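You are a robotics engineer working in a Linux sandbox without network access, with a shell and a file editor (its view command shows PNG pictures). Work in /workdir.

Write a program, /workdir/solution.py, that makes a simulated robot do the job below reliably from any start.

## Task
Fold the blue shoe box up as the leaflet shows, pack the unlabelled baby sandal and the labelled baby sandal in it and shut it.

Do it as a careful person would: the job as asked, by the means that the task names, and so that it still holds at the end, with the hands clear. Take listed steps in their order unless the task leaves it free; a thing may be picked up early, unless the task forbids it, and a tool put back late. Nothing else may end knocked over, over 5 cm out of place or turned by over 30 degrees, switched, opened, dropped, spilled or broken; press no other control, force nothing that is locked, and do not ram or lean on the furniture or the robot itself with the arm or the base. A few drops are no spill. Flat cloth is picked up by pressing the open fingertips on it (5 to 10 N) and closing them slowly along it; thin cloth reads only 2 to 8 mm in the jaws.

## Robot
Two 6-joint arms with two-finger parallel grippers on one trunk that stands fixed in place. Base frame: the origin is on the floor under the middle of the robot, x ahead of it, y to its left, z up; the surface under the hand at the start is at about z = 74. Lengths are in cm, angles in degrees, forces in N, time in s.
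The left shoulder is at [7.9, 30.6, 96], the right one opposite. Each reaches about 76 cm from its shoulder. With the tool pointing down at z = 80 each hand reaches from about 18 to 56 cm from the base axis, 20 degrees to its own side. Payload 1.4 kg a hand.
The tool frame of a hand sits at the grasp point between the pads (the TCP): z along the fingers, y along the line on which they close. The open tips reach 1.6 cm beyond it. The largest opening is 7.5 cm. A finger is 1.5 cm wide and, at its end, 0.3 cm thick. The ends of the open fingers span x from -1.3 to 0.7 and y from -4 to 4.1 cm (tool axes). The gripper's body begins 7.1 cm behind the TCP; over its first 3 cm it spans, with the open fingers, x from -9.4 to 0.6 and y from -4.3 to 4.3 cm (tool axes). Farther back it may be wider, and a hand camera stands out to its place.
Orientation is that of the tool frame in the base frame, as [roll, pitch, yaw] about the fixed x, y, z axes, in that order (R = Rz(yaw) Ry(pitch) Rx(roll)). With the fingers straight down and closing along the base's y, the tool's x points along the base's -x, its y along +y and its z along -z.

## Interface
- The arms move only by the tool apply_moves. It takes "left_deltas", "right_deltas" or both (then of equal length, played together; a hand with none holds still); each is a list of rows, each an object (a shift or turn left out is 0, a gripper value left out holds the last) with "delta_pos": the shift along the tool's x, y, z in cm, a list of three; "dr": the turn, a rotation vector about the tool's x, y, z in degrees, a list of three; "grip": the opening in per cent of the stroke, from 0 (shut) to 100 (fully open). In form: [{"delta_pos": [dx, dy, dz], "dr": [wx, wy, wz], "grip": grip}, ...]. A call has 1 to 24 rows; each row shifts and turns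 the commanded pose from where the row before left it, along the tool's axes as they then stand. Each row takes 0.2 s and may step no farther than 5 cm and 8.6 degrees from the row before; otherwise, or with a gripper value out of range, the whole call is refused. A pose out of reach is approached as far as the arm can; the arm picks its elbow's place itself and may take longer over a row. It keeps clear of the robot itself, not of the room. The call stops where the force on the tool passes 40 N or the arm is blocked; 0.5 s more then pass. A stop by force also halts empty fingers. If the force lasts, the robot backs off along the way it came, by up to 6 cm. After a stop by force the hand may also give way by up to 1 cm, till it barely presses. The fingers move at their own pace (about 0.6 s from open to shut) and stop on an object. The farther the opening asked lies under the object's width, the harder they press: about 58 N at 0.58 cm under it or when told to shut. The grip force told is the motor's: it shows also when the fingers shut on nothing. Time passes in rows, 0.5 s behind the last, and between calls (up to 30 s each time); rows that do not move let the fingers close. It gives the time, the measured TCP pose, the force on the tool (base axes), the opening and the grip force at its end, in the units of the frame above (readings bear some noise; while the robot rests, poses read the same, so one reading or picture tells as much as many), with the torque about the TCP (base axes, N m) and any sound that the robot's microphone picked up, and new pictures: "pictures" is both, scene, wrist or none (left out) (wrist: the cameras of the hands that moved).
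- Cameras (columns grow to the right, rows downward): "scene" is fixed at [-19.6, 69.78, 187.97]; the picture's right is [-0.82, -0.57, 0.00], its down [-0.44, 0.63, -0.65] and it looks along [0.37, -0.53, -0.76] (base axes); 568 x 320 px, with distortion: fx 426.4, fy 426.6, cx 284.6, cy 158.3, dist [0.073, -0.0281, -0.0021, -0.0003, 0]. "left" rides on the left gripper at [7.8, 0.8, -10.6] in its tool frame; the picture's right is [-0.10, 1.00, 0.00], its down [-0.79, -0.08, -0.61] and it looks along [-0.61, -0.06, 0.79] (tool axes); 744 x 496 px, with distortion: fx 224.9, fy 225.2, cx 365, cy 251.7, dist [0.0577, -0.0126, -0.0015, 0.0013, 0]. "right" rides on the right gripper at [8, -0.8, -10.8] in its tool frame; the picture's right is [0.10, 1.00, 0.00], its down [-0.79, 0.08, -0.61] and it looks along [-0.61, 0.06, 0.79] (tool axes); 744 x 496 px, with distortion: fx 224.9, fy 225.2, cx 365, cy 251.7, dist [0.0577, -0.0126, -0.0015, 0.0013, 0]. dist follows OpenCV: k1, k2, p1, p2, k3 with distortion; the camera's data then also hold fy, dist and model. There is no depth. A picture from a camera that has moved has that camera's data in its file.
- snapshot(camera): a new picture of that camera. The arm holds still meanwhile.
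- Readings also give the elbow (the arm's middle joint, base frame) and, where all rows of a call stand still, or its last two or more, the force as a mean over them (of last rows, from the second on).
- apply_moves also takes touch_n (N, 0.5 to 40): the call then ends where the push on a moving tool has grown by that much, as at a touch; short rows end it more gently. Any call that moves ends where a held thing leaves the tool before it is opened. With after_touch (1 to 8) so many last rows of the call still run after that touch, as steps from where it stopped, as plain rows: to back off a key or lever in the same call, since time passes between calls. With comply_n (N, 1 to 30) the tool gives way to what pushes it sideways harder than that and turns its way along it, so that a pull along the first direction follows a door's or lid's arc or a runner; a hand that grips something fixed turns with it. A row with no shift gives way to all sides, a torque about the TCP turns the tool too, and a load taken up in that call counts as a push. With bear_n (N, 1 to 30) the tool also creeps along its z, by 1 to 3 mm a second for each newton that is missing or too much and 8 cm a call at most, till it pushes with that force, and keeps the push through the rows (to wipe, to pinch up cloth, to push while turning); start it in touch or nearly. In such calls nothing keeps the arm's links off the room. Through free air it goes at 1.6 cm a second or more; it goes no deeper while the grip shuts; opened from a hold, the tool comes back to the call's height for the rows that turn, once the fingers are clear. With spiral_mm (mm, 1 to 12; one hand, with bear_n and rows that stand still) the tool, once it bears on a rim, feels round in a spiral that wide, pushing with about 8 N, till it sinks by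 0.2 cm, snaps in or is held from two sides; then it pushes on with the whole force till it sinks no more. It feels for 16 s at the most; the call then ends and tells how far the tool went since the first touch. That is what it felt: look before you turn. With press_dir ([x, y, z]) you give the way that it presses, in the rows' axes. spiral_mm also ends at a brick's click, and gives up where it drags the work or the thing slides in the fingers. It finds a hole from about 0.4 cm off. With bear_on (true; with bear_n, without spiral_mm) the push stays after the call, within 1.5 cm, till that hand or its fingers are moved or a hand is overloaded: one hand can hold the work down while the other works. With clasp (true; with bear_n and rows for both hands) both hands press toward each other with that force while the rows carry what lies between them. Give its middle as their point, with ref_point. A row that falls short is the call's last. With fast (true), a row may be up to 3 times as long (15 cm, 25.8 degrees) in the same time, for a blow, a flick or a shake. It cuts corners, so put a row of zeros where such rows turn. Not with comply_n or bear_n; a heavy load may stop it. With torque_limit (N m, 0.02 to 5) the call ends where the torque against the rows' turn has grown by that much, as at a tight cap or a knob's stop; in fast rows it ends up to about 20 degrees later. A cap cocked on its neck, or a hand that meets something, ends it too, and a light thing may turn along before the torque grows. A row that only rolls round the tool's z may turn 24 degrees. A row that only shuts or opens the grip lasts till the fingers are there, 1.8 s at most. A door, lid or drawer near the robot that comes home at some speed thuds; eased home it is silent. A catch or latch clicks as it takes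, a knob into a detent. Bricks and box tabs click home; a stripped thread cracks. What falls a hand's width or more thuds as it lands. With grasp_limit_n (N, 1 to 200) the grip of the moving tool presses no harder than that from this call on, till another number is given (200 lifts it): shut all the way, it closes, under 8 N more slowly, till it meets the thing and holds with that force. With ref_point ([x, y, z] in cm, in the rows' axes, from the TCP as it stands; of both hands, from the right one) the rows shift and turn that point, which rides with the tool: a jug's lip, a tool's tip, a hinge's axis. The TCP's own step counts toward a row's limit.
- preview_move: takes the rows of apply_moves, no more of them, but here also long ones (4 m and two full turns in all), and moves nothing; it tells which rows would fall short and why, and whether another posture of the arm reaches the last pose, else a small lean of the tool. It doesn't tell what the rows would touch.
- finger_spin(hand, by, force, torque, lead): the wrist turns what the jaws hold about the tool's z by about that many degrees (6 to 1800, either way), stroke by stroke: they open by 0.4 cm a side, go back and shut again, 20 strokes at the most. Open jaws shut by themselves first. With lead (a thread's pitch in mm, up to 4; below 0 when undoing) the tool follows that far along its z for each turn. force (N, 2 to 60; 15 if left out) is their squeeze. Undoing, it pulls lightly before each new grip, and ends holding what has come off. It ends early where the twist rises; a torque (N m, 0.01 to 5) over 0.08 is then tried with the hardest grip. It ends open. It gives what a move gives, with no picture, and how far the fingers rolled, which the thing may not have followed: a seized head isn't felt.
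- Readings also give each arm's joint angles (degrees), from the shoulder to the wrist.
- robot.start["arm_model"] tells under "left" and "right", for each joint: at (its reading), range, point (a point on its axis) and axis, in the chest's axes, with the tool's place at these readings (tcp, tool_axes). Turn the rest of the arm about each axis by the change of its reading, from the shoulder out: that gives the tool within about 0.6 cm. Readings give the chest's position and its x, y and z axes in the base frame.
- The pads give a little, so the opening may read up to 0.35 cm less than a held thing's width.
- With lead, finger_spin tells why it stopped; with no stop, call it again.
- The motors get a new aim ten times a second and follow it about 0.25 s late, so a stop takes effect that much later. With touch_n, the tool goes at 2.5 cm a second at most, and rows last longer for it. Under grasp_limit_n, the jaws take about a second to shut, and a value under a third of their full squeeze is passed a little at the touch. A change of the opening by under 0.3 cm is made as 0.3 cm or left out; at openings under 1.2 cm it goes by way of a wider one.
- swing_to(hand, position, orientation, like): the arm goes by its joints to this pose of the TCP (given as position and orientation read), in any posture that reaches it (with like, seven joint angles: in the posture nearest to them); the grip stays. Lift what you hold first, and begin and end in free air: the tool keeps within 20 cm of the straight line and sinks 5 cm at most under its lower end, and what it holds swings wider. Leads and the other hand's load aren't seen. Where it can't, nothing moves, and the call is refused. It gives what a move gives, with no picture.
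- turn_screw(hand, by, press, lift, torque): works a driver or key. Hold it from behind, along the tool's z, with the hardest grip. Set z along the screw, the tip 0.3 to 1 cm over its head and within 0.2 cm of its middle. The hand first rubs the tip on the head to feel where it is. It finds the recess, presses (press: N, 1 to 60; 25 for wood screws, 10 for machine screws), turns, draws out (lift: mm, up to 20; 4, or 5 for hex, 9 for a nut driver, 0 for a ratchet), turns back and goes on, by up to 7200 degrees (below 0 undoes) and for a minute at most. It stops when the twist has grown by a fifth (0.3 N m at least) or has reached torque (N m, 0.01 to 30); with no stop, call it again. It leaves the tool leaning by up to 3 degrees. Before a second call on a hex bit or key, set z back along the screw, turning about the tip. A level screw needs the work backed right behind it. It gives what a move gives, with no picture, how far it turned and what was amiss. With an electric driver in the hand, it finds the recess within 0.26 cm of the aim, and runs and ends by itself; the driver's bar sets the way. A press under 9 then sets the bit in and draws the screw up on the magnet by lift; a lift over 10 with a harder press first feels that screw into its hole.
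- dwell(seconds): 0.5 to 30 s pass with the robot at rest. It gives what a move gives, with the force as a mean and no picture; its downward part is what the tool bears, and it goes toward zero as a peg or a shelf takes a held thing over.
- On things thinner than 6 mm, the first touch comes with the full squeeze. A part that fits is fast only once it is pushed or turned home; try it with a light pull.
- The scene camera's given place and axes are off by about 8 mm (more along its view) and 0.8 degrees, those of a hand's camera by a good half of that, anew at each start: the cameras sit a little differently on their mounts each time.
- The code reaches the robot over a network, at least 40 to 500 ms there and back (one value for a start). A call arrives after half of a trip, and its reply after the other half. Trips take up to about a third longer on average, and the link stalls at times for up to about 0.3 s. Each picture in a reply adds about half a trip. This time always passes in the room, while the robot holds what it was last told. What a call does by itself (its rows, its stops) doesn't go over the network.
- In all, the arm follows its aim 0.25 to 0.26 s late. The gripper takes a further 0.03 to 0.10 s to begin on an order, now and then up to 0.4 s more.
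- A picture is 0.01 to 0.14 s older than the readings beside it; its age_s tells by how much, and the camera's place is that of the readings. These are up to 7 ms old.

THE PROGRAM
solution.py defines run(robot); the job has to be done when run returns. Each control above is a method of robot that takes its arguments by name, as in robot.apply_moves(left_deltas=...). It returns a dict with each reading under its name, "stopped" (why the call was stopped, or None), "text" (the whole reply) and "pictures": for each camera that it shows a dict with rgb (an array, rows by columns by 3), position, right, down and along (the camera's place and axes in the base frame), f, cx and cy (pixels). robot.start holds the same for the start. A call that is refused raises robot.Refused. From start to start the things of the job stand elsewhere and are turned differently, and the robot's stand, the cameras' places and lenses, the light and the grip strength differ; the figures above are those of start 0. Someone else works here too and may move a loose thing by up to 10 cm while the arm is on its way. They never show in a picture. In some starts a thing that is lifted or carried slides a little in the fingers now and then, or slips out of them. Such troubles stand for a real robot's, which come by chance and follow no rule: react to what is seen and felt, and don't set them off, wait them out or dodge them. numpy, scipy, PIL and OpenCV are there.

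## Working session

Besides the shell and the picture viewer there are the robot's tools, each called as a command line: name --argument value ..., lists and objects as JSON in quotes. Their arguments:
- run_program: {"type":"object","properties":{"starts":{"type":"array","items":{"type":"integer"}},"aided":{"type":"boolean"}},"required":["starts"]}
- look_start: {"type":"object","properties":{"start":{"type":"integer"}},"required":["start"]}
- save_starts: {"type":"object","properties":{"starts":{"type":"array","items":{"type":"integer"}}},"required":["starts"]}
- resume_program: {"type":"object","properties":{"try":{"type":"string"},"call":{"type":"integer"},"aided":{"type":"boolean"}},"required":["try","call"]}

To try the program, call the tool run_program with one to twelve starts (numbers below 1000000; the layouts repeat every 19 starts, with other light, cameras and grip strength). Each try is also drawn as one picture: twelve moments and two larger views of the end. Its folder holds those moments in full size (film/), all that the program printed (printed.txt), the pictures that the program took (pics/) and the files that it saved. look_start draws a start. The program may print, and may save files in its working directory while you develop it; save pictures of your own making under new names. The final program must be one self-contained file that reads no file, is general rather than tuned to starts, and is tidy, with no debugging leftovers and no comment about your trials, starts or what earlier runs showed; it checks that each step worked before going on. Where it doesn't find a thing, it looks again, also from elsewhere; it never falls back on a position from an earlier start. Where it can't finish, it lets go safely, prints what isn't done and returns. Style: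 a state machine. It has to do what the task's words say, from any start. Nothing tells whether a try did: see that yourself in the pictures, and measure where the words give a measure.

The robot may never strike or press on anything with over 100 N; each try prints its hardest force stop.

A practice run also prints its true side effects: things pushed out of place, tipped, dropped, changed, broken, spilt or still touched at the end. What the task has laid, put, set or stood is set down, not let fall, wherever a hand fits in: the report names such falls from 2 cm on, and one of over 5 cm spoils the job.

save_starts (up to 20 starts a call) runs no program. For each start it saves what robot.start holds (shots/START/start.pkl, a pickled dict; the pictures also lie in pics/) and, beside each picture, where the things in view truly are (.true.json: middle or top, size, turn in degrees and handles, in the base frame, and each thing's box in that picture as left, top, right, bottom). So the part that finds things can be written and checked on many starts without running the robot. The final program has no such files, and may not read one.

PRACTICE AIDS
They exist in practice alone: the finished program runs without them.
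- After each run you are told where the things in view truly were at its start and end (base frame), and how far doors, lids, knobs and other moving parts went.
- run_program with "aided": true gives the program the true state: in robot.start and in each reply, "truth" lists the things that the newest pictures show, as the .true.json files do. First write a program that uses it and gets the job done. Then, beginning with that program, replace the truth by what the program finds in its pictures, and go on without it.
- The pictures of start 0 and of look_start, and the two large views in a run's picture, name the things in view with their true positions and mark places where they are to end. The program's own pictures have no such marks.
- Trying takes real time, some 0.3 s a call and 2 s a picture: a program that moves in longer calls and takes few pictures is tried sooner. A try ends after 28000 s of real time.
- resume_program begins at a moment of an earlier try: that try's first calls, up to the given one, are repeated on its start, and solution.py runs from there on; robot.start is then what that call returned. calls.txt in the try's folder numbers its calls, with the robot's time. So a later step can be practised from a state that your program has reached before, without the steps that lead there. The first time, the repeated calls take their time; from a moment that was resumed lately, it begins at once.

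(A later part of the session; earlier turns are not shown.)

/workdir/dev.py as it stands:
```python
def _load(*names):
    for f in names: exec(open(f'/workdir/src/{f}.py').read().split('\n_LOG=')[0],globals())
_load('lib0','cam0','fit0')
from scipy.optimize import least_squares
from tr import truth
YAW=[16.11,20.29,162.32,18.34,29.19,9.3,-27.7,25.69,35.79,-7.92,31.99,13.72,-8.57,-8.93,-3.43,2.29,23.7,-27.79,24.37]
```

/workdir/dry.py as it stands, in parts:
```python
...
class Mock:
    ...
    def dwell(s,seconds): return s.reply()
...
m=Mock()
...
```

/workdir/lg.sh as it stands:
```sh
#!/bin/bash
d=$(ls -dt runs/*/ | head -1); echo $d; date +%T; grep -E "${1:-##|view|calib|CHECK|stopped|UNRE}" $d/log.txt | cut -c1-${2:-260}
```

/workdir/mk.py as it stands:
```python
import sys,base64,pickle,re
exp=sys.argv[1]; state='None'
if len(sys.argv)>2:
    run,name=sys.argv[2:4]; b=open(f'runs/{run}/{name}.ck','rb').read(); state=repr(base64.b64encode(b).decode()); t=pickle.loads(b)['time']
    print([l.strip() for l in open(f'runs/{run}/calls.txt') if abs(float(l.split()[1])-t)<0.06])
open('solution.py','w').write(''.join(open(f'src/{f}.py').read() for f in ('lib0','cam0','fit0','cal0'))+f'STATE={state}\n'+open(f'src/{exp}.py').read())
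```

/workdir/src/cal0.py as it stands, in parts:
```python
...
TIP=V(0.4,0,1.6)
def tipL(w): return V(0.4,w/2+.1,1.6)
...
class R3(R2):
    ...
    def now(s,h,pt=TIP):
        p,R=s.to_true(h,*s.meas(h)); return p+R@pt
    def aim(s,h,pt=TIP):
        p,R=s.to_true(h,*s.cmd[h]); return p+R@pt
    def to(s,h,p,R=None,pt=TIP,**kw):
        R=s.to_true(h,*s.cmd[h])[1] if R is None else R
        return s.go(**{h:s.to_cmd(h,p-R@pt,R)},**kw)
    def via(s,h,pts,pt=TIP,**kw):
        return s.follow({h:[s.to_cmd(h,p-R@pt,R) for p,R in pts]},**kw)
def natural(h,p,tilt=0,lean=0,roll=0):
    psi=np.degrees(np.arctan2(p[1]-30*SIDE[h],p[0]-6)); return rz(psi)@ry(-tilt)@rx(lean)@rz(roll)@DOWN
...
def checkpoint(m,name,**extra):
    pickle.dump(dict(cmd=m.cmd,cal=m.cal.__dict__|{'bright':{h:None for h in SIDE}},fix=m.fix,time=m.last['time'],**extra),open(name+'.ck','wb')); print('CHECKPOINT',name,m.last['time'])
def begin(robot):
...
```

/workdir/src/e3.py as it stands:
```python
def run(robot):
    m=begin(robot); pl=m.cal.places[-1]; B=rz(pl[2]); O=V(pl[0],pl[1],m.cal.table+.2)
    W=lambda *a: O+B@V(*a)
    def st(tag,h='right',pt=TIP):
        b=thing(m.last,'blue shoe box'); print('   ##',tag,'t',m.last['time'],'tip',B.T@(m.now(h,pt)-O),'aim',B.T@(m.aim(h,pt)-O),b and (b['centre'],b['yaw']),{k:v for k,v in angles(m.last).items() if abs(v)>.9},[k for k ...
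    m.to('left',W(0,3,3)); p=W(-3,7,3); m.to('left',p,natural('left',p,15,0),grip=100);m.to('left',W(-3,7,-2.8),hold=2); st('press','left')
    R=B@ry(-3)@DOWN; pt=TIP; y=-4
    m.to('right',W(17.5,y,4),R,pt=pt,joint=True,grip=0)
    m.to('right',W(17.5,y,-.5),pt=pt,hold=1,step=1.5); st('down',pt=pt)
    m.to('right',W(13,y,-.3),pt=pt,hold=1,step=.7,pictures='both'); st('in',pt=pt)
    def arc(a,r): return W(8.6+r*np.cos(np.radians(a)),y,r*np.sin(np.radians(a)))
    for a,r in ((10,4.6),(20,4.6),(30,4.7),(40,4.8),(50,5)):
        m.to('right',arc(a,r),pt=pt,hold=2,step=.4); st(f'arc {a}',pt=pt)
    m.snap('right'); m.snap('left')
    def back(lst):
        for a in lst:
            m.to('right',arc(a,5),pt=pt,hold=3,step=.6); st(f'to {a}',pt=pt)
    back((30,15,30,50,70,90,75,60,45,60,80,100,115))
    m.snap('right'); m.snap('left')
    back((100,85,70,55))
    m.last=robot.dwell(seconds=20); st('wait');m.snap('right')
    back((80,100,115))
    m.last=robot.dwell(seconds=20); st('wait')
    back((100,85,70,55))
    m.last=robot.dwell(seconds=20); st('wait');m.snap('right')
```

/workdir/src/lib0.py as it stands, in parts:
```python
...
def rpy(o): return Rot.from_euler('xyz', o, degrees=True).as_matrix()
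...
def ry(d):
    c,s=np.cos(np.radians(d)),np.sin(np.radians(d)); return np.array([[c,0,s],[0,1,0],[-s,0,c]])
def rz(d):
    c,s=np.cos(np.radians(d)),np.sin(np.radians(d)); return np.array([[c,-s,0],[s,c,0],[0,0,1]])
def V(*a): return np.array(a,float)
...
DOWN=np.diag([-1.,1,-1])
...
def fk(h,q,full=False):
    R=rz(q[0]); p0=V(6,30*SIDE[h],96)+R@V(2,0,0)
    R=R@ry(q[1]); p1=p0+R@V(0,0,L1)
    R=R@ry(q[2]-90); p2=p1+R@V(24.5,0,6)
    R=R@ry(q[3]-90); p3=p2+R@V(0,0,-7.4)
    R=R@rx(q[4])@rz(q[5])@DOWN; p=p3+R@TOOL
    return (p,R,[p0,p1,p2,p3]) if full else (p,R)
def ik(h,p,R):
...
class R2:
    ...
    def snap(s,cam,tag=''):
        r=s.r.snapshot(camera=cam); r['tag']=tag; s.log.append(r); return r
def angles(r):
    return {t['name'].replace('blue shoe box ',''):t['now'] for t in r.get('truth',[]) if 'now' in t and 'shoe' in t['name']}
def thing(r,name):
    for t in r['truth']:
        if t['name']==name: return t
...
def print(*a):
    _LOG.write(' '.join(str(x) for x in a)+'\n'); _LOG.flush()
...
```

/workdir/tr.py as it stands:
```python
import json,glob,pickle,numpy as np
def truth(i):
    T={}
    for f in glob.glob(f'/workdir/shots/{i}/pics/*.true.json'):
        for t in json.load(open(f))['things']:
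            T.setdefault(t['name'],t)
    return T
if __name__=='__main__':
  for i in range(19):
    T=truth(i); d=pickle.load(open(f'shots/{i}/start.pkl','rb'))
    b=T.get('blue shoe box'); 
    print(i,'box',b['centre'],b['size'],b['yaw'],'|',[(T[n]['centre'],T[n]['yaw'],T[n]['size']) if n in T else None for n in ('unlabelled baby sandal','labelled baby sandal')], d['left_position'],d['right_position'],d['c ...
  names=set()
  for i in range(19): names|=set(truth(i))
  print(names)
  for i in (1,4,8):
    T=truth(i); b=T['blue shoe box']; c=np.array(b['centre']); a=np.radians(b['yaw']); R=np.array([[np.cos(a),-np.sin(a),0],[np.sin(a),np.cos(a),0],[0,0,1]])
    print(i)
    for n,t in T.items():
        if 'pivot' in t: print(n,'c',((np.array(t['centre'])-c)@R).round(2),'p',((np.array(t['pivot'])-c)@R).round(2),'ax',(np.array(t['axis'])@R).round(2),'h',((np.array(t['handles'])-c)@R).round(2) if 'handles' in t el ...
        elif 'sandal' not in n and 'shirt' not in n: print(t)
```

resume_program --try "008_start15" --call 21 --aided true

```text
start 15: the program crashed; ended at 59 s after 3 calls; force stops 0; side effects: bx box is still touched; bx box back is still touched; picture: runs/012_start15/film.png
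truly, at the start (base frame, cm): blue shoe box middle [36.0, -11.9, 74.1], turned 2.0 degrees; unlabelled baby sandal middle [31.0, 37.4, 76.6], turned -78.0 degrees; blue shoe box inside top [36.0, -11.7, 74.2], turned 2.0 degrees; labelled baby sandal middle [30.4, -47.1, 76.6], turned 114.0 degrees; folded child t-shirt middle [35.1, 60.8, 79.1], turned -90.0 degrees; blue shoe box lid flap middle [34.5, 23.9, 74.1], turned to 0.0 degrees (shut 90.0, open 0.0); folded child t-shirt middle [35.3, 61.5, 77.1], turned -89.0 degrees; folded child t-shirt middle [34.1, 60.9, 75.0], turned -91.0 degrees; tape dispenser middle [-7.0, -73.0, 99.6], turned -160.0 degrees; blue shoe box lid middle [35.0, 12.5, 74.1], turned to -0.0 degrees (shut 90.0, open 0.0); blue shoe box left lid wing middle [24.1, 12.4, 74.1], turned to -0.0 degrees (shut 90.0, open 0.0); blue shoe box inner wall middle [36.8, -31.4, 74.1], turned to -0.0 degrees (shut 90.0, open 0.0); blue shoe box left front ear middle [24.5, -24.1, 74.1], turned to -0.0 degrees (shut 90.0, open 0.0); blue shoe box wall top middle [36.6, -27.9, 74.1], turned to -0.0 degrees (shut 90.0, open 0.0); blue shoe box right lid wing middle [45.8, 13.3, 74.1], turned to 0.0 degrees (shut 90.0, open 0.0); blue shoe box front wall middle [36.5, -24.3, 74.1], turned to -0.0 degrees (shut 90.0, open 0.0)
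truly, at the end (base frame, cm): blue shoe box middle [36.0, -11.9, 74.1], turned 2.0 degrees; unlabelled baby sandal middle [31.0, 37.4, 76.6], turned -78.0 degrees; blue shoe box inside top [36.0, -11.7, 74.2], turned 2.0 degrees; labelled baby sandal middle [30.4, -47.1, 76.6], turned 114.0 degrees; blue shoe box back wall middle [35.5, 0.5, 74.1], turned to 0.0 degrees (shut 90.0, open 0.0); blue shoe box left back ear middle [23.6, -0.6, 74.1], turned to 0.1 degrees (shut 90.0, open 0.0); blue shoe box left side middle [24.0, -12.3, 74.1], turned to 0.1 degrees (shut 90.0, open 0.0); blue shoe box right back ear middle [47.4, 0.3, 74.1], turned to 0.1 degrees (shut 90.0, open 0.0); blue shoe box right side middle [47.9, -11.4, 74.1], turned to 0.1 degrees (shut 90.0, open 0.0); blue shoe box lid middle [35.0, 12.5, 74.1], turned to -0.0 degrees (shut 90.0, open 0.0); blue shoe box front wall middle [36.5, -24.3, 74.1], turned to -0.0 degrees (shut 90.0, open 0.0); blue shoe box left lid wing middle [24.1, 12.4, 74.1], turned to 0.0 degrees (shut 90.0, open 0.0); blue shoe box left front ear middle [24.5, -24.1, 74.1], turned to -0.0 degrees (shut 90.0, open 0.0); blue shoe box right lid wing middle [45.8, 13.3, 74.1], turned to 0.0 degrees (shut 90.0, open 0.0); blue shoe box wall top middle [36.6, -27.9, 74.1], turned to -0.0 degrees (shut 90.0, open 0.0); blue shoe box inner wall middle [36.8, -31.4, 74.1], turned to -0.0 degrees (shut 90.0, open 0.0)
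truly, parts that move: blue shoe box lid flap turns from 90 (shut) to 0 (open) degrees: 0 at the start, 0 to 0 on the way, 0 at the end; blue shoe box lid turns from 90 (shut) to 0 (open) degrees: -0 at the start, -0 to -0 on the way, -0 at the end; blue shoe box left lid wing turns from 90 (shut) to 0 (open) degrees: -0 at the start, -0 to -0 on the way, 0 at the end; blue shoe box inner wall turns from 90 (shut) to 0 (open) degrees: -0 at the start, -0 to -0 on the way, -0 at the end; blue shoe box left front ear turns from 90 (shut) to 0 (open) degrees: -0 at the start, -0 to -0 on the way, -0 at the end; blue shoe box wall top turns from 90 (shut) to 0 (open) degrees: -0 at the start, -0 to -0 on the way, -0 at the end; blue shoe box right lid wing turns from 90 (shut) to 0 (open) degrees: 0 at the start, 0 to 0 on the way, 0 at the end; blue shoe box front wall turns from 90 (shut) to 0 (open) degrees: -0 at the start, -0 to -0 on the way, -0 at the end
Traceback (most recent call last):
  File "solution.py", line 276, in run
    m.to('right',W(17.5,y,4),R,pt=pt,joint=True,grip=0)
    ~~~~^^^^^^^^^^^^^^^^^^^^^^^^^^^^^^^^^^^^^^^^^^^^^^^
  File "solution.py", line 242, in to
    return s.go(**{h:s.to_cmd(h,p-R@pt,R)},**kw)
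           ~~~~^^^^^^^^^^^^^^^^^^^^^^^^^^^^^^^^^
  File "solution.py", line 64, in go
    return s.follow({h:s.path(h,t,n,joint) for h,t in tg.items()},**kw)
           ~~~~~~~~^^^^^^^^^^^^^^^^^^^^^^^^^^^^^^^^^^^^^^^^^^^^^^^^^^^^
  File "solution.py", line 70, in follow
    if m<0: print('UNREACHABLE',tag,h,m,ik(h,*P[-1])); raise RuntimeError('reach')
                                                       ^^^^^^^^^^^^^^^^^^^^^^^^^^^
RuntimeError: reach
```

```bash
cd /workdir; ./lg.sh '##|stopped|UNRE' 220 | sed 's/(\[36.*2.0)//'
```

```text
runs/012_start15/
21:27:09
   ## press t 59.4 tip [-2.86  6.79  0.1 ] aim [-3.   7.  -2.8]  {} []
UNREACHABLE  right -11.88371651496258 [ 15.79  81.3   13.88  82.78   0.62 -12.97]
```

```bash
cd /workdir; python3 - <<'EOF'
s=open('src/e3.py').read()
s=s.replace("st('press','left')\n","st('press','left')\n    a=m.now('left'); m.to('left',W(-8.5,7,-2.8),hold=2,step=1); m.to('left',m.now('left')*V(1,1,0)+V(0,0,O[2]-2.8),hold=2); st('drag','left'); b=thing(m.last,'blue shoe box'); O[:2]+=V(*b['centre'][:2])-V(36,-11.9) if b['centre'][0]<35.9 else V(-4.5,0); B=rz(pl[2]+b['yaw']-2)\n")
open('src/e3.py','w').write(s)
EOF
python3 mk.py e3 008_start15 hold && python3 dry.py 15
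```

```text
['21 55.4 s apply_moves']
dry ok 47 calls 71 s
```

resume_program --try "008_start15" --call 21 --aided true

```text
start 15: the program ran to its end; ended at 192 s after 46 calls; force stops 0; side effects: bx box is still touched; picture: runs/013_start15/film.png
truly, at the start (base frame, cm): blue shoe box middle [36.0, -11.9, 74.1], turned 2.0 degrees; unlabelled baby sandal middle [31.0, 37.4, 76.6], turned -78.0 degrees; blue shoe box inside top [36.0, -11.7, 74.2], turned 2.0 degrees; labelled baby sandal middle [30.4, -47.1, 76.6], turned 114.0 degrees; folded child t-shirt middle [35.1, 60.8, 79.1], turned -90.0 degrees; blue shoe box lid flap middle [34.5, 23.9, 74.1], turned to 0.0 degrees (shut 90.0, open 0.0); folded child t-shirt middle [35.3, 61.5, 77.1], turned -89.0 degrees; folded child t-shirt middle [34.1, 60.9, 75.0], turned -91.0 degrees; tape dispenser middle [-7.0, -73.0, 99.6], turned -160.0 degrees; blue shoe box lid middle [35.0, 12.5, 74.1], turned to -0.0 degrees (shut 90.0, open 0.0); blue shoe box left lid wing middle [24.1, 12.4, 74.1], turned to -0.0 degrees (shut 90.0, open 0.0); blue shoe box inner wall middle [36.8, -31.4, 74.1], turned to -0.0 degrees (shut 90.0, open 0.0); blue shoe box left front ear middle [24.5, -24.1, 74.1], turned to -0.0 degrees (shut 90.0, open 0.0); blue shoe box wall top middle [36.6, -27.9, 74.1], turned to -0.0 degrees (shut 90.0, open 0.0); blue shoe box right lid wing middle [45.8, 13.3, 74.1], turned to 0.0 degrees (shut 90.0, open 0.0); blue shoe box front wall middle [36.5, -24.3, 74.1], turned to -0.0 degrees (shut 90.0, open 0.0)
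truly, at the end (base frame, cm): blue shoe box middle [34.9, -13.2, 74.1], turned 3.0 degrees; unlabelled baby sandal middle [31.0, 37.4, 76.6], turned -78.0 degrees; blue shoe box inside top [34.9, -13.1, 74.2], turned 3.0 degrees; labelled baby sandal middle [30.4, -47.1, 76.6], turned 114.0 degrees; blue shoe box back wall middle [34.3, -0.8, 74.1], turned to 0.0 degrees (shut 90.0, open 0.0); blue shoe box right side middle [46.9, -12.7, 74.1], turned to 0.0 degrees (shut 90.0, open 0.0); blue shoe box right front ear middle [47.4, -24.4, 74.1], turned to -0.0 degrees (shut 90.0, open 0.0); blue shoe box left back ear middle [22.4, -2.1, 74.1], turned to 0.1 degrees (shut 90.0, open 0.0); blue shoe box left side middle [22.9, -13.8, 74.1], turned to 0.1 degrees (shut 90.0, open 0.0); blue shoe box right back ear middle [46.3, -1.0, 74.1], turned to 0.1 degrees (shut 90.0, open 0.0); blue shoe box front wall middle [35.5, -25.6, 74.1], turned to -0.0 degrees (shut 90.0, open 0.0); blue shoe box lid middle [33.8, 11.1, 74.1], turned to -0.0 degrees (shut 90.0, open 0.0); blue shoe box wall top middle [35.6, -29.2, 74.1], turned to -0.0 degrees (shut 90.0, open 0.0); blue shoe box left lid wing middle [22.9, 11.0, 74.1], turned to 0.0 degrees (shut 90.0, open 0.0); blue shoe box inner wall middle [35.8, -32.8, 74.1], turned to -0.0 degrees (shut 90.0, open 0.0); blue shoe box left front ear middle [23.5, -25.5, 74.1], turned to -0.0 degrees (shut 90.0, open 0.0)
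truly, parts that move: blue shoe box lid flap turns from 90 (shut) to 0 (open) degrees: 0 at the start, 0 to 0 on the way, 0 at the end; blue shoe box lid turns from 90 (shut) to 0 (open) degrees: -0 at the start, -0 to -0 on the way, -0 at the end; blue shoe box left lid wing turns from 90 (shut) to 0 (open) degrees: -0 at the start, -0 to -0 on the way, 0 at the end; blue shoe box inner wall turns from 90 (shut) to 0 (open) degrees: -0 at the start, -0 to -0 on the way, -0 at the end; blue shoe box left front ear turns from 90 (shut) to 0 (open) degrees: -0 at the start, -0 to -0 on the way, -0 at the end; blue shoe box wall top turns from 90 (shut) to 0 (open) degrees: -0 at the start, -0 to -0 on the way, -0 at the end; blue shoe box right lid wing turns from 90 (shut) to 0 (open) degrees: 0 at the start, 0 to 0 on the way, 0 at the end; blue shoe box front wall turns from 90 (shut) to 0 (open) degrees: -0 at the start, -0 to -0 on the way, -0 at the end
```

```bash
cd /workdir; ./lg.sh '##|stopped|UNRE' 220 
```

```text
runs/013_start15/
21:30:32
   ## press t 59.4 tip [-2.86  6.79  0.1 ] aim [-3.   7.  -2.8] ([36.0, -11.9, 74.1], 2.0) {} []
   ## drag t 63.3 tip [-4.37  5.31  0.14] aim [-4.76  5.32 -2.8 ] ([34.9, -13.0, 74.1], 3.0) {} []
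   ## down t 68.7 tip [17.6  -4.21 -0.01] aim [17.5 -4.  -0.5] ([34.9, -13.0, 74.1], 3.0) {} []
   ## in t 71.0 tip [15.72 -4.04 -0.04] aim [13.  -4.  -0.3] ([34.9, -13.1, 74.1], 3.0) {} []
   ## arc 10 t 73.1 tip [15.7  -4.06  0.42] aim [13.13 -4.    0.8 ] ([34.9, -13.1, 74.1], 3.0) {'right side': 3.9} []
   ## arc 20 t 74.8 tip [15.55 -4.08  1.17] aim [12.92 -4.    1.57] ([34.9, -13.1, 74.1], 3.0) {'right side': 10.4} []
   ## arc 30 t 76.6 tip [13.08 -4.25  2.  ] aim [12.67 -4.    2.35] ([34.8, -13.1, 74.1], 3.0) {} []
   ## arc 40 t 78.3 tip [12.51 -4.37  2.71] aim [12.28 -4.    3.09] ([34.8, -13.1, 74.1], 3.0) {} []
   ## arc 50 t 80.1 tip [11.96 -4.32  3.42] aim [11.81 -4.    3.83] ([34.8, -13.1, 74.1], 3.0) {} []
   ## to 30 t 82.9 tip [13.   -4.24  2.54] aim [12.93 -4.    2.5 ] ([34.8, -13.1, 74.1], 3.0) {} []
   ## to 15 t 84.9 tip [13.44 -4.09  1.38] aim [13.43 -4.    1.29] ([34.8, -13.1, 74.1], 3.0) {} []
   ## to 30 t 86.8 tip [13.13 -4.11  2.13] aim [12.93 -4.    2.5 ] ([34.8, -13.1, 74.1], 3.0) {} []
   ## to 50 t 88.8 tip [11.88 -4.27  3.51] aim [11.81 -4.    3.83] ([34.9, -13.1, 74.1], 3.0) {} []
   ## to 70 t 90.8 tip [10.26 -4.39  4.35] aim [10.31 -4.    4.7 ] ([34.9, -13.1, 74.1], 3.0) {} []
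   ## to 90 t 92.8 tip [ 8.59 -4.36  4.76] aim [ 8.6 -4.   5. ] ([34.9, -13.1, 74.1], 3.0) {} []
   ## to 75 t 94.7 tip [ 9.97 -4.1   5.  ] aim [ 9.89 -4.    4.83] ([34.9, -13.1, 74.1], 3.0) {} []
   ## to 60 t 96.7 tip [11.25 -4.1   4.46] aim [11.1  -4.    4.33] ([34.9, -13.1, 74.1], 3.0) {} []
   ## to 45 t 98.6 tip [12.29 -4.02  3.66] aim [12.14 -4.    3.54] ([34.9, -13.1, 74.1], 3.0) {} []
   ## to 60 t 100.6 tip [11.08 -4.21  3.94] aim [11.1  -4.    4.33] ([34.9, -13.1, 74.1], 3.0) {} []
   ## to 80 t 102.6 tip [ 9.42 -4.29  4.6 ] aim [ 9.47 -4.    4.92] ([34.9, -13.1, 74.1], 3.0) {} []
   ## to 100 t 104.5 tip [ 7.76 -4.37  4.65] aim [ 7.73 -4.    4.92] ([34.9, -13.1, 74.1], 3.0) {} []
   ## to 115 t 106.5 tip [ 6.45 -4.38  4.28] aim [ 6.49 -4.    4.53] ([34.9, -13.1, 74.1], 3.0) {} []
   ## to 100 t 109.3 tip [ 7.85 -4.1   4.99] aim [ 7.73 -4.    4.92] ([34.9, -13.1, 74.1], 3.0) {} []
   ## to 85 t 111.3 tip [ 9.26 -3.96  5.01] aim [ 9.04 -4.    4.98] ([34.9, -13.1, 74.1], 3.0) {} []
   ## to 70 t 113.2 tip [10.45 -4.    4.83] aim [10.31 -4.    4.7 ] ([34.9, -13.1, 74.1], 3.0) {} []
   ## to 55 t 115.2 tip [11.57 -4.01  4.31] aim [11.47 -4.    4.1 ] ([34.9, -13.1, 74.1], 3.0) {} []
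   ## wait t 136.0 tip [11.61 -4.03  4.31] aim [11.47 -4.    4.1 ] ([34.9, -13.2, 74.1], 3.0) {} []
   ## to 80 t 138.6 tip [ 9.54 -4.25  4.67] aim [ 9.47 -4.    4.92] ([34.9, -13.2, 74.1], 3.0) {} []
   ## to 100 t 140.6 tip [ 7.8  -4.28  4.68] aim [ 7.73 -4.    4.92] ([34.9, -13.2, 74.1], 3.0) {} []
   ## to 115 t 142.5 tip [ 6.58 -4.27  4.27] aim [ 6.49 -4.    4.53] ([34.9, -13.2, 74.1], 3.0) {} []
   ## wait t 163.3 tip [ 6.55 -4.23  4.3 ] aim [ 6.49 -4.    4.53] ([34.9, -13.2, 74.1], 3.0) {} []
   ## to 100 t 165.2 tip [ 7.97 -3.99  5.01] aim [ 7.73 -4.    4.92] ([34.9, -13.2, 74.1], 3.0) {} []
   ## to 85 t 167.2 tip [ 9.27 -3.94  5.13] aim [ 9.04 -4.    4.98] ([34.9, -13.2, 74.1], 3.0) {} []
   ## to 70 t 169.2 tip [10.59 -3.93  4.77] aim [10.31 -4.    4.7 ] ([34.9, -13.2, 74.1], 3.0) {} []
   ## to 55 t 171.2 tip [11.7  -4.    4.13] aim [11.47 -4.    4.1 ] ([34.9, -13.2, 74.1], 3.0) {} []
   ## wait t 191.9 tip [11.72 -4.03  4.12] aim [11.47 -4.    4.1 ] ([34.9, -13.2, 74.1], 3.0) {} []
```

```bash
cd /workdir; cat >> src/cal0.py <<'EOF'
class Exp:
    def __init__(s,m,dz=.2):
        s.m=m; pl=m.cal.places[-1]; s.B=rz(pl[2]); s.O=V(pl[0],pl[1],m.cal.table+dz); b=thing(m.last,'blue shoe box')
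        s.off=getattr(m,'extra',{}).get('off'); s.off=V(pl[0]-b['centre'][0],pl[1]-b['centre'][1],pl[2]-b['yaw']) if s.off is None else s.off; s.sync()
    def sync(s):
        b=thing(s.m.last,'blue shoe box')
        if b: s.O[:2]=V(*b['centre'][:2])+s.off[:2]; s.B=rz(b['yaw']+s.off[2])
    def W(s,*a): return s.O+s.B@V(*a)
    def loc(s,p): return s.B.T@(p-s.O)
    def st(s,tag,h='right',pt=TIP):
        m=s.m; b=thing(m.last,'blue shoe box')
        print('   ##',tag,'t',m.last['time'],'tip',s.loc(m.now(h,pt)),'aim',s.loc(m.aim(h,pt)),'F',m.last[h+'_contact_force'],b and (b['centre'],b['yaw'],b['tilt']),{k:v for k,v in angles(m.last).items() if abs(v)>.4},[k for k in m.last if 'reach' in k] or '')
def run(robot):
    m=begin(robot)
    try: main(robot,m,Exp(m))
    finally: pickle.dump([{k:v for k,v in r.items() if k!='pictures'} for r in m.log],open('log.pkl','wb'))
EOF
cat > src/e3.py <<'EOF'
def main(robot,m,e):
    W=e.W; st=e.st
    m.to('left',W(0,3,3)); p=W(-3,7,3); m.to('left',p,natural('left',p,15,0),grip=100);m.to('left',W(-3,7,-1),hold=2); st('press','left')
    p=W(-3,7,-1)
    for i in range(1,8):
        m.to('left',p+V(-i*1.2,0,0),hold=2,step=1); st('drag','left'); e.sync()
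        if e.O[0]<31.5: break
    m.to('left',m.now('left')*V(1,1,0)+V(0,0,e.O[2]-2.8),hold=2); st('drag','left'); e.sync()
    checkpoint(m,'drag',off=e.off)
    y=-4
    def arc(a,r): return W(8.6+r*np.cos(np.radians(a)),y,r*np.sin(np.radians(a)))
    for name,R,pt,g in (('pad5',e.B@ry(5)@rz(-90)@DOWN,tipL(7.5),100),('pad10',e.B@ry(10)@rz(-90)@DOWN,tipL(7.5),100),('front-5',e.B@ry(-5)@DOWN,TIP,0),('front3',e.B@ry(3)@DOWN,TIP,0)):
        m.to('right',W(16.6,y,4),R,pt=pt,joint=True,grip=g)
        m.to('right',W(16.6,y,-.8),pt=pt,hold=1,step=1.5); st(name+' down',pt=pt)
        m.to('right',W(12.5,y,-.5),pt=pt,hold=1,step=.7); st('in',pt=pt)
        m.via('right',[(arc(a,r),R) for a,r in ((10,3.9),(25,3.9),(40,4),(55,4.2),(55,4.2))],pt=pt,pictures='wrist'); st('arc',pt=pt)
        if angles(m.last).get('right side',0)>20: break
    def back(lst):
        for a in lst:
            m.to('right',arc(a,5),pt=pt,hold=3,step=.6); st(f'to {a}',pt=pt)
    back((50,30,15,30,50,70,90,75,60,45,60,80,100,115))
    m.snap('right'); m.snap('left')
    back((100,85,70,55))
    m.last=robot.dwell(seconds=20); st('wait');m.snap('right')
    back((80,100,115))
    m.last=robot.dwell(seconds=20); st('wait')
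    back((100,85,70,55))
    m.last=robot.dwell(seconds=20); st('wait');m.snap('right')
EOF
python3 mk.py e3 008_start15 hold; python3 - <<'EOF'
from dev import *
for x in (46,47,48,49,50):
  for t in (5,10):
    R=ry(t)@rz(-90)@DOWN; print(x,t,ik('right',V(x,-16,78)-R@V(.4,3.85,1.6),R), R@V(0,1,0))
EOF
```

```text
['21 55.4 s apply_moves']
46 5 [  13.7    37.21   97.99   49.66    1.18 -103.65] [ 1.    0.   -0.09]
46 10 [  13.15   41.36   90.54   57.83    2.26 -102.96] [ 0.98  0.   -0.17]
47 5 [  13.35   39.04   94.79   51.04    1.15 -103.31] [ 1.    0.   -0.09]
47 10 [  12.84   43.31   87.05   59.39    2.21 -102.65] [ 0.98  0.   -0.17]
48 5 [  13.03   40.91   91.46   52.49    1.13 -102.98] [ 1.    0.   -0.09]
48 10 [  12.54   45.32   83.4    61.04    2.16 -102.35] [ 0.98  0.   -0.17]
49 5 [  12.72   42.84   88.01   54.03    1.1  -102.67] [ 1.    0.   -0.09]
49 10 [  12.25   47.42   79.57   62.79    2.11 -102.07] [ 0.98  0.   -0.17]
50 5 [  12.43   44.84   84.4    55.64    1.07 -102.38] [ 1.    0.   -0.09]
50 10 [  11.98   49.61   75.52   64.65    2.06 -101.8 ] [ 0.98  0.   -0.17]
```

```bash
cd /workdir; sed -i 's/W(-3,7,/W(-5,11,/g; s/    y=-4/    y=-4.5/' src/e3.py; python3 mk.py e3 008_start15 hold; python3 dry.py 15
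```

```text
['21 55.4 s apply_moves']
Traceback (most recent call last):
  File "/workdir/dry.py", line 33, in <module>
    try: G['run'](m); print('dry ok',m.n,'calls',round(m.t),'s')
         ~~~~~~~~^^^
  File "<string>", line 282, in run
  File "<string>", line 297, in main
  File "<string>", line 242, in to
  File "<string>", line 64, in go
  File "<string>", line 70, in follow
RuntimeError: reach

  79.06] err [0. 0. 0.] [-0. -0. -0.] F [0.6, 0.3, -0.8] w 0.0 q [ 17.  51.  75.  50.   0. -14.]  
   ## arc t 39.6 tip [11.01 -4.5   3.44] aim [11.01 -4.5   3.44] F [0.6, 0.3, -0.8] ([36.0, -11.9, 74.1], 2.0, 0) {} 
UNREACHABLE  right -11.883716514915566 [ 15.03  82.1   13.88  87.82   2.01 -12.21]
```

resume_program --try "008_start15" --call 21 --aided true

```text
start 15: the program ran to its end; ended at 219 s after 59 calls; force stops 0; side effects: bx box back is still touched; picture: runs/014_start15/film.png
truly, at the start (base frame, cm): blue shoe box middle [36.0, -11.9, 74.1], turned 2.0 degrees; unlabelled baby sandal middle [31.0, 37.4, 76.6], turned -78.0 degrees; blue shoe box inside top [36.0, -11.7, 74.2], turned 2.0 degrees; labelled baby sandal middle [30.4, -47.1, 76.6], turned 114.0 degrees; folded child t-shirt middle [35.1, 60.8, 79.1], turned -90.0 degrees; blue shoe box lid flap middle [34.5, 23.9, 74.1], turned to 0.0 degrees (shut 90.0, open 0.0); folded child t-shirt middle [35.3, 61.5, 77.1], turned -89.0 degrees; folded child t-shirt middle [34.1, 60.9, 75.0], turned -91.0 degrees; tape dispenser middle [-7.0, -73.0, 99.6], turned -160.0 degrees; blue shoe box lid middle [35.0, 12.5, 74.1], turned to -0.0 degrees (shut 90.0, open 0.0); blue shoe box left lid wing middle [24.1, 12.4, 74.1], turned to -0.0 degrees (shut 90.0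, open 0.0); blue shoe box inner wall middle [36.8, -31.4, 74.1], turned to -0.0 degrees (shut 90.0, open 0.0); blue shoe box left front ear middle [24.5, -24.1, 74.1], turned to -0.0 degrees (shut 90.0, open 0.0); blue shoe box wall top middle [36.6, -27.9, 74.1], turned to -0.0 degrees (shut 90.0, open 0.0); blue shoe box right lid wing middle [45.8, 13.3, 74.1], turned to 0.0 degrees (shut 90.0, open 0.0); blue shoe box front wall middle [36.5, -24.3, 74.1], turned to -0.0 degrees (shut 90.0, open 0.0)
truly, at the end (base frame, cm): blue shoe box middle [33.1, -13.4, 74.2], turned 0.0 degrees; unlabelled baby sandal middle [31.0, 37.4, 76.6], turned -78.0 degrees; blue shoe box inside top [33.1, -13.3, 74.3], turned 0.0 degrees; labelled baby sandal middle [30.4, -47.1, 76.6], turned 114.0 degrees; blue shoe box back wall middle [33.0, -1.0, 74.1], turned to 0.2 degrees (shut 90.0, open 0.0); blue shoe box right side middle [45.1, -13.3, 74.2], turned to 0.0 degrees (shut 90.0, open 0.0); blue shoe box left back ear middle [21.1, -1.8, 74.1], turned to 0.5 degrees (shut 90.0, open 0.0); blue shoe box right front ear middle [45.2, -25.0, 74.2], turned to -0.4 degrees (shut 90.0, open 0.0); blue shoe box left side middle [21.2, -13.5, 74.2], turned to 0.0 degrees (shut 90.0, open 0.0); blue shoe box lid middle [32.9, 10.9, 74.1], turned to 0.0 degrees (shut 90.0, open 0.0); blue shoe box right back ear middle [45.0, -1.6, 74.1], turned to 0.5 degrees (shut 90.0, open 0.0); blue shoe box left lid wing middle [22.1, 11.2, 74.1], turned to 0.2 degrees (shut 90.0, open 0.0); blue shoe box front wall middle [33.2, -25.8, 74.2], turned to -0.0 degrees (shut 90.0, open 0.0); blue shoe box wall top middle [33.3, -29.4, 74.2], turned to -0.5 degrees (shut 90.0, open 0.0); blue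 shoe box right lid wing middle [43.8, 11.4, 74.1], turned to 0.1 degrees (shut 90.0, open 0.0); blue shoe box inner wall middle [33.3, -33.0, 74.2], turned to -0.5 degrees (shut 90.0, open 0.0)
truly, parts that move: blue shoe box lid flap turns from 90 (shut) to 0 (open) degrees: 0 at the start, 0 to 0 on the way, 0 at the end; blue shoe box lid turns from 90 (shut) to 0 (open) degrees: -0 at the start, -0 to 0.1 on the way, 0 at the end; blue shoe box left lid wing turns from 90 (shut) to 0 (open) degrees: -0 at the start, -0 to 0.2 on the way, 0.2 at the end; blue shoe box inner wall turns from 90 (shut) to 0 (open) degrees: -0 at the start, -0.7 to -0 on the way, -0.5 at the end; blue shoe box left front ear turns from 90 (shut) to 0 (open) degrees: -0 at the start, -0.1 to -0 on the way, -0.1 at the end; blue shoe box wall top turns from 90 (shut) to 0 (open) degrees: -0 at the start, -0.7 to -0 on the way, -0.5 at the end; blue shoe box right lid wing turns from 90 (shut) to 0 (open) degrees: 0 at the start, 0 to 0.1 on the way, 0.1 at the end; blue shoe box front wall turns from 90 (shut) to 0 (open) degrees: -0 at the start, -0.1 to 0.1 on the way, -0 at the end
```

```bash
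cd /workdir; ./lg.sh '##|stopped|UNRE|CHECK' 220 
```

```text
runs/014_start15/
21:36:06
   ## press t 59.8 tip [-4.92 10.79  0.21] aim [-5. 11. -1.] F [-2.0, 0.5, 6.1] ([36.0, -11.9, 74.1], 2.0, 0) {} 
   ## drag t 61.4 tip [-5.19 10.61  0.28] aim [-6.2  11.06 -1.  ] F [2.4, 0.1, 5.0] ([36.0, -11.9, 74.1], 2.0, 0) {} 
   ## drag t 63.0 tip [-5.64 10.32  0.38] aim [-7.4  11.11 -1.  ] F [3.1, 0.0, 4.8] ([35.7, -12.1, 74.1], 3.0, 0) {} 
   ## drag t 64.5 tip [-6.05 10.17  0.43] aim [-8.09 11.5  -1.  ] F [4.2, -0.2, 5.3] ([35.1, -12.4, 74.1], 3.0, 0) {} 
   ## drag t 66.1 tip [-6.51 10.23  0.42] aim [-8.67 11.84 -1.  ] F [3.5, -1.0, 4.8] ([34.3, -12.5, 74.1], 4.0, 0) {} 
   ## drag t 67.7 tip [-6.74 10.15  0.45] aim [-8.85 12.12 -1.  ] F [3.0, -0.2, 3.2] ([33.4, -12.7, 74.1], 5.0, 0) {} 
   ## drag t 68.6 tip [-5.66 10.37  0.45] aim [-8.92 12.5  -1.  ] F [2.4, -0.7, 4.6] ([33.4, -12.7, 74.1], 5.0, 0) {} ['left hand out of reach, approached as far as the arm can']
   ## drag t 69.6 tip [-5.66 10.37  0.45] aim [-10.11  12.62  -1.  ] F [2.7, -1.1, 4.0] ([33.4, -12.7, 74.1], 5.0, 0) {} ['left hand out of reach, approached as far as the arm can']
   ## drag t 71.2 tip [-4.83 10.49  0.13] aim [-5.66 10.37 -2.8 ] F [-7.9, 2.6, 18.1] ([33.6, -12.8, 74.1], 4.0, 0) {} 
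CHECKPOINT drag 71.2
   ## pad5 down t 76.7 tip [16.75 -4.66 -0.16] aim [16.6 -4.5 -0.8] F [1.1, -0.8, 2.6] ([33.7, -12.8, 74.1], 4.0, 0) {} 
   ## in t 78.9 tip [13.98 -4.76  0.01] aim [12.5 -4.5 -0.5] F [1.5, -0.8, 0.2] ([33.7, -12.8, 74.1], 4.0, 0) {} 
   ## arc t 80.6 tip [11.09 -4.7   3.18] aim [11.01 -4.5   3.44] F [1.0, -0.5, -0.7] ([33.7, -12.8, 74.1], 4.0, 0) {} 
   ## pad10 down t 84.0 tip [16.67 -4.48 -0.07] aim [16.6 -4.5 -0.8] F [-0.9, -0.7, 2.7] ([33.7, -12.8, 74.1], 4.0, 0) {} 
   ## in t 86.1 tip [15.52 -4.4   0.03] aim [12.5 -4.5 -0.5] F [5.0, -0.8, -0.1] ([33.7, -12.8, 74.1], 4.0, 0) {'right side': 1.2} 
   ## arc t 87.9 tip [11.06 -4.78  3.22] aim [11.01 -4.5   3.44] F [0.8, 0.4, 0.2] ([33.6, -12.9, 74.1], 4.0, 0) {'left back ear': 0.7, 'right back ear': 0.7} 
   ## front-5 down t 93.9 tip [16.83 -4.53 -0.05] aim [16.6 -4.5 -0.8] F [2.2, 0.5, 4.3] ([33.6, -12.9, 74.1], 4.0, 0) {'left back ear': 0.7, 'right back ear': 0.6} 
   ## in t 96.1 tip [15.7  -4.49 -0.02] aim [12.5 -4.5 -0.5] F [5.4, 1.0, -0.5] ([33.6, -13.0, 74.1], 4.0, 0) {'right side': 0.8, 'left back ear': 0.7, 'right back ear': 0.6} 
   ## arc t 97.8 tip [14.88 -4.68  3.67] aim [11.01 -4.5   3.44] F [9.0, -0.1, -2.2] ([33.2, -13.1, 75.6], 2.0, 9) {'back wall': 9.2, 'right side': 14.7, 'left back ear': 8.8, 'right back ear': 8.2} 
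   ## front3 down t 101.3 tip [16.72 -4.56  0.04] aim [16.6 -4.5 -0.8] F [0.9, 0.1, 3.7] ([33.2, -13.2, 74.2], 2.0, 0) {'left back ear': 0.5, 'right back ear': 0.6, 'wall top': -0.5} 
   ## in t 103.4 tip [15.08 -4.47 -0.02] aim [12.5 -4.5 -0.5] F [5.6, -1.0, 0.2] ([33.2, -13.2, 74.2], 2.0, 0) {'left back ear': 0.5, 'right back ear': 0.6, 'wall top': -0.5} 
   ## arc t 105.2 tip [12.07 -4.7   3.28] aim [11.01 -4.5   3.44] F [3.0, 0.5, -0.6] ([32.9, -13.4, 74.2], 0.0, 0) {'left back ear': 0.5, 'right front ear': -0.5, 'right back ear': 0.5, 'wall top': -0.7, 'inner wall': -0
   ## to 50 t 107.1 tip [12.01 -4.79  3.88] aim [11.81 -4.5   3.83] F [-2.3, -1.3, -0.3] ([32.9, -13.4, 74.2], 0.0, 0) {'left back ear': 0.5, 'right front ear': -0.5, 'right back ear': 0.5, 'wall top': -0.7, 'inner wall'
   ## to 30 t 109.1 tip [12.98 -4.73  2.64] aim [12.93 -4.5   2.5 ] F [-2.2, -0.2, 0.1] ([32.9, -13.4, 74.2], 0.0, 0) {'left back ear': 0.5, 'right front ear': -0.5, 'right back ear': 0.5, 'wall top': -0.6, 'inner wall':
   ## to 15 t 111.0 tip [13.28 -4.68  1.54] aim [13.43 -4.5   1.29] F [-2.3, -0.6, 0.1] ([32.9, -13.4, 74.2], 0.0, 0) {'left back ear': 0.5, 'right front ear': -0.5, 'right back ear': 0.5, 'wall top': -0.6, 'inner wall':
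   ## to 30 t 113.0 tip [12.96 -4.74  2.13] aim [12.93 -4.5   2.5 ] F [2.7, 1.0, -0.9] ([32.9, -13.4, 74.2], 0.0, 0) {'left back ear': 0.5, 'right front ear': -0.5, 'right back ear': 0.5, 'wall top': -0.6, 'inner wall': 
   ## to 50 t 115.0 tip [11.76 -4.85  3.56] aim [11.81 -4.5   3.83] F [2.7, -0.6, -1.0] ([33.0, -13.4, 74.2], 0.0, 0) {'left back ear': 0.5, 'right front ear': -0.5, 'right back ear': 0.5, 'wall top': -0.6, 'inner wall':
   ## to 70 t 116.9 tip [10.19 -4.96  4.39] aim [10.31 -4.5   4.7 ] F [1.9, 0.4, -0.1] ([33.0, -13.4, 74.2], 0.0, 0) {'left back ear': 0.5, 'right front ear': -0.5, 'right back ear': 0.5, 'wall top': -0.6, 'inner wall': 
   ## to 90 t 118.9 tip [ 8.45 -4.93  4.75] aim [ 8.6 -4.5  5. ] F [1.6, 0.4, -0.8] ([33.0, -13.4, 74.2], 0.0, 0) {'left back ear': 0.5, 'right front ear': -0.5, 'wall top': -0.6, 'right back ear': 0.5, 'inner wall': -0.
   ## to 75 t 120.9 tip [ 9.93 -4.72  4.94] aim [ 9.89 -4.5   4.83] F [-2.8, -0.2, -0.2] ([33.0, -13.4, 74.2], 0.0, 0) {'left back ear': 0.5, 'right front ear': -0.5, 'right back ear': 0.5, 'wall top': -0.6, 'inner wall'
   ## to 60 t 122.8 tip [11.18 -4.59  4.43] aim [11.1  -4.5   4.33] F [-2.5, -0.8, 0.2] ([33.0, -13.4, 74.2], 0.0, 0) {'left back ear': 0.5, 'right front ear': -0.5, 'right back ear': 0.5, 'wall top': -0.6, 'inner wall':
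   ## to 45 t 124.8 tip [12.16 -4.62  3.55] aim [12.14 -4.5   3.54] F [-3.2, -0.1, 1.4] ([33.0, -13.4, 74.2], 0.0, 0) {'left back ear': 0.5, 'right front ear': -0.5, 'right back ear': 0.5, 'wall top': -0.6, 'inner wall':
   ## to 60 t 126.8 tip [11.01 -4.81  3.94] aim [11.1  -4.5   4.33] F [2.4, 1.2, 0.3] ([33.0, -13.4, 74.2], 0.0, 0) {'left back ear': 0.5, 'right front ear': -0.5, 'right back ear': 0.5, 'wall top': -0.6, 'inner wall': -
   ## to 80 t 128.8 tip [ 9.35 -4.97  4.58] aim [ 9.47 -4.5   4.92] F [2.3, 0.4, -0.1] ([33.0, -13.4, 74.2], 0.0, 0) {'left back ear': 0.5, 'right front ear': -0.5, 'right back ear': 0.5, 'wall top': -0.6, 'inner wall': 
   ## to 100 t 130.7 tip [ 7.6  -4.87  4.64] aim [ 7.73 -4.5   4.92] F [1.6, 0.3, -0.8] ([33.0, -13.4, 74.2], 0.0, 0) {'left back ear': 0.5, 'right front ear': -0.5, 'wall top': -0.6, 'right back ear': 0.5, 'inner wall':
   ## to 115 t 132.7 tip [ 6.35 -4.95  4.28] aim [ 6.49 -4.5   4.53] F [1.6, 0.1, -1.0] ([33.0, -13.4, 74.2], 0.0, 0) {'left back ear': 0.5, 'right front ear': -0.5, 'wall top': -0.6, 'right back ear': 0.5, 'inner wall':
   ## to 100 t 135.5 tip [ 7.74 -4.76  4.98] aim [ 7.73 -4.5   4.92] F [-2.4, -1.2, 0.2] ([33.0, -13.4, 74.2], 0.0, 0) {'left back ear': 0.5, 'right front ear': -0.5, 'wall top': -0.6, 'right back ear': 0.5, 'inner wall'
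   ## to 85 t 137.4 tip [ 8.92 -4.58  5.05] aim [ 9.04 -4.5   4.98] F [-2.1, -0.6, 0.8] ([33.0, -13.4, 74.2], 0.0, 0) {'left back ear': 0.5, 'right front ear': -0.5, 'right back ear': 0.5, 'wall top': -0.6, 'inner wall':
   ## to 70 t 139.4 tip [10.27 -4.6   4.8 ] aim [10.31 -4.5   4.7 ] F [-1.3, -0.1, 0.5] ([33.0, -13.4, 74.2], 0.0, 0) {'left back ear': 0.5, 'right front ear': -0.5, 'right back ear': 0.5, 'wall top': -0.6, 'inner wall':
   ## to 55 t 141.4 tip [11.45 -4.44  4.25] aim [11.47 -4.5   4.1 ] F [-2.5, -1.1, 0.8] ([33.0, -13.4, 74.2], 0.0, 0) {'left back ear': 0.5, 'right front ear': -0.5, 'right back ear': 0.5, 'wall top': -0.6, 'inner wall':
   ## wait t 162.1 tip [11.49 -4.49  4.25] aim [11.47 -4.5   4.1 ] F [-1.7, -0.1, 0.8] ([33.0, -13.4, 74.2], 0.0, 0) {'left back ear': 0.5, 'right front ear': -0.5, 'right back ear': 0.5, 'wall top': -0.6, 'inner wall': 
   ## to 80 t 164.7 tip [ 9.33 -4.82  4.66] aim [ 9.47 -4.5   4.92] F [0.9, 0.4, -0.8] ([33.0, -13.4, 74.2], 0.0, 0) {'left back ear': 0.5, 'right front ear': -0.5, 'right back ear': 0.5, 'wall top': -0.6, 'inner wall': 
   ## to 100 t 166.7 tip [ 7.63 -4.88  4.65] aim [ 7.73 -4.5   4.92] F [1.8, -0.2, -0.7] ([33.0, -13.4, 74.2], 0.0, 0) {'left back ear': 0.5, 'right front ear': -0.5, 'wall top': -0.6, 'right back ear': 0.5, 'inner wall'
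   ## to 115 t 168.7 tip [ 6.26 -4.89  4.26] aim [ 6.49 -4.5   4.53] F [1.0, 0.4, -1.0] ([33.1, -13.4, 74.2], 0.0, 0) {'left back ear': 0.5, 'right front ear': -0.5, 'wall top': -0.6, 'right back ear': 0.5, 'inner wall':
   ## wait t 189.4 tip [ 6.22 -4.85  4.28] aim [ 6.49 -4.5   4.53] F [1.6, 0.3, 0.3] ([33.1, -13.4, 74.2], 0.0, 0) {'left back ear': 0.5, 'wall top': -0.5, 'right back ear': 0.5, 'inner wall': -0.6} 
   ## to 100 t 191.4 tip [ 7.72 -4.63  5.02] aim [ 7.73 -4.5   4.92] F [-1.7, -0.1, 0.0] ([33.1, -13.4, 74.2], 0.0, 0) {'left back ear': 0.5, 'wall top': -0.5, 'right back ear': 0.5, 'inner wall': -0.6} 
   ## to 85 t 193.4 tip [ 9.   -4.53  5.1 ] aim [ 9.04 -4.5   4.98] F [-2.0, -0.6, -0.1] ([33.1, -13.4, 74.2], 0.0, 0) {'left back ear': 0.5, 'right back ear': 0.5, 'wall top': -0.5, 'inner wall': -0.6} 
   ## to 70 t 195.3 tip [10.28 -4.6   4.82] aim [10.31 -4.5   4.7 ] F [-2.1, -0.3, -1.0] ([33.1, -13.4, 74.2], 0.0, 0) {'left back ear': 0.5, 'right back ear': 0.5, 'wall top': -0.5, 'inner wall': -0.6} 
   ## to 55 t 197.3 tip [11.43 -4.55  4.28] aim [11.47 -4.5   4.1 ] F [-2.6, -0.7, 0.7] ([33.1, -13.4, 74.2], 0.0, 0) {'left back ear': 0.5, 'right back ear': 0.5, 'wall top': -0.5, 'inner wall': -0.6} 
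   ## wait t 218.1 tip [11.47 -4.57  4.28] aim [11.47 -4.5   4.1 ] F [-1.2, 0.1, -0.2] ([33.1, -13.4, 74.2], 0.0, 0) {'left back ear': 0.5, 'right back ear': 0.5, 'wall top': -0.5, 'inner wall': -0.5} 
```

```bash
cd /workdir; cat > t3.py <<'EOF'
from dev import *
L=pickle.load(open('runs/014_start15/log.pkl','rb'))
for r in L:
    if any('reach' in k for k in r): print(r['text'][:700]); print(ik('left',*r['cmd']['left'])); break
def jac(h,q):
    p,R=fk(h,q); J=[]
    for i in range(6):
        p2,R2=fk(h,q+1e-3*np.eye(6)[i]); J.append(np.r_[(p2-p)/100,Rot.from_matrix(R2@R.T).as_rotvec()]/np.radians(1e-3))
    return np.array(J).T
D=[];T=[]
for r in L:
    if 'cmd' not in r or any('reach' in k for k in r) or 64<r['time']<72: continue
    for h in ('right',) if r['time']>72 else ('left',):
        q=ik(h,V(*r[h+'_position']),rpy(r[h+'_orientation'])); qc=ik(h,*r['cmd'][h])
        D.append(np.radians(q-qc)); T.append(jac(h,q).T@np.r_[r[h+'_contact_force'],r[h+'_ft_torque']])
D=np.array(D);T=np.array(T)
for i in range(6):
    a=np.polyfit(D[:,i],T[:,i],1); print(i,a,'res',np.std(T[:,i]-np.polyval(a,D[:,i])).round(3),'range deg',np.degrees([D[:,i].min(),np.percentile(D[:,i],20),np.percentile(D[:,i],80),D[:,i].max()]))
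EOF
python3 t3.py
```

```text
time: 68.6
left_position: [26.54, -4.29, 76.98]
left_orientation: [179.3, 23.2, 127.5]
left_contact_force: [2.4, -0.7, 4.6]
left_ft_torque: [0.01, 0.11, 0.03]
left_width: 7.48
left_grip_force: 0.0
left_joint angles: [59.8, 32.9, 0.0, 114.4, 9.8, 93.5, 6.7]
left_elbow: [14.2, 15.9, 118.2]
left hand out of reach, approached as far as the arm can: row 1 (row 1: the arm would meet the robot's body; short by 0.6 cm and 0.0 degrees)
right_position: [30.23, -38.09, 95.46]
right_orientation: [-179.9, -0.3, 179.8]
right_contact_force: [1.4, 0.3, -0.6]
right_ft_torque: [0.02, -0.01, -0.03]
right_width: 7.5
right_grip_force: 0.1
right_joint angles: [-15.7, 6.1, 0.0, 104.0, 70.2, 90.2, -15.5]
right_elbo
[-62.21  33.28 117.45  11.57   2.39   8.73]
0 [59.05 -0.  ] res 0.285 range deg [-0.87 -0.26  0.1   0.81]
1 [22.9  -0.09] res 0.805 range deg [-1.82 -0.88  0.27  0.47]
2 [76.44 -0.74] res 0.59 range deg [-1.09 -0.19  1.06  1.91]
3 [12.51  0.06] res 0.713 range deg [-7.25 -0.93  0.03  1.4 ]
4 [ 9.35 -0.01] res 0.11 range deg [-1.15 -0.66 -0.16  1.34]
5 [4.24 0.  ] res 0.074 range deg [-0.76 -0.22  0.32  0.59]
```

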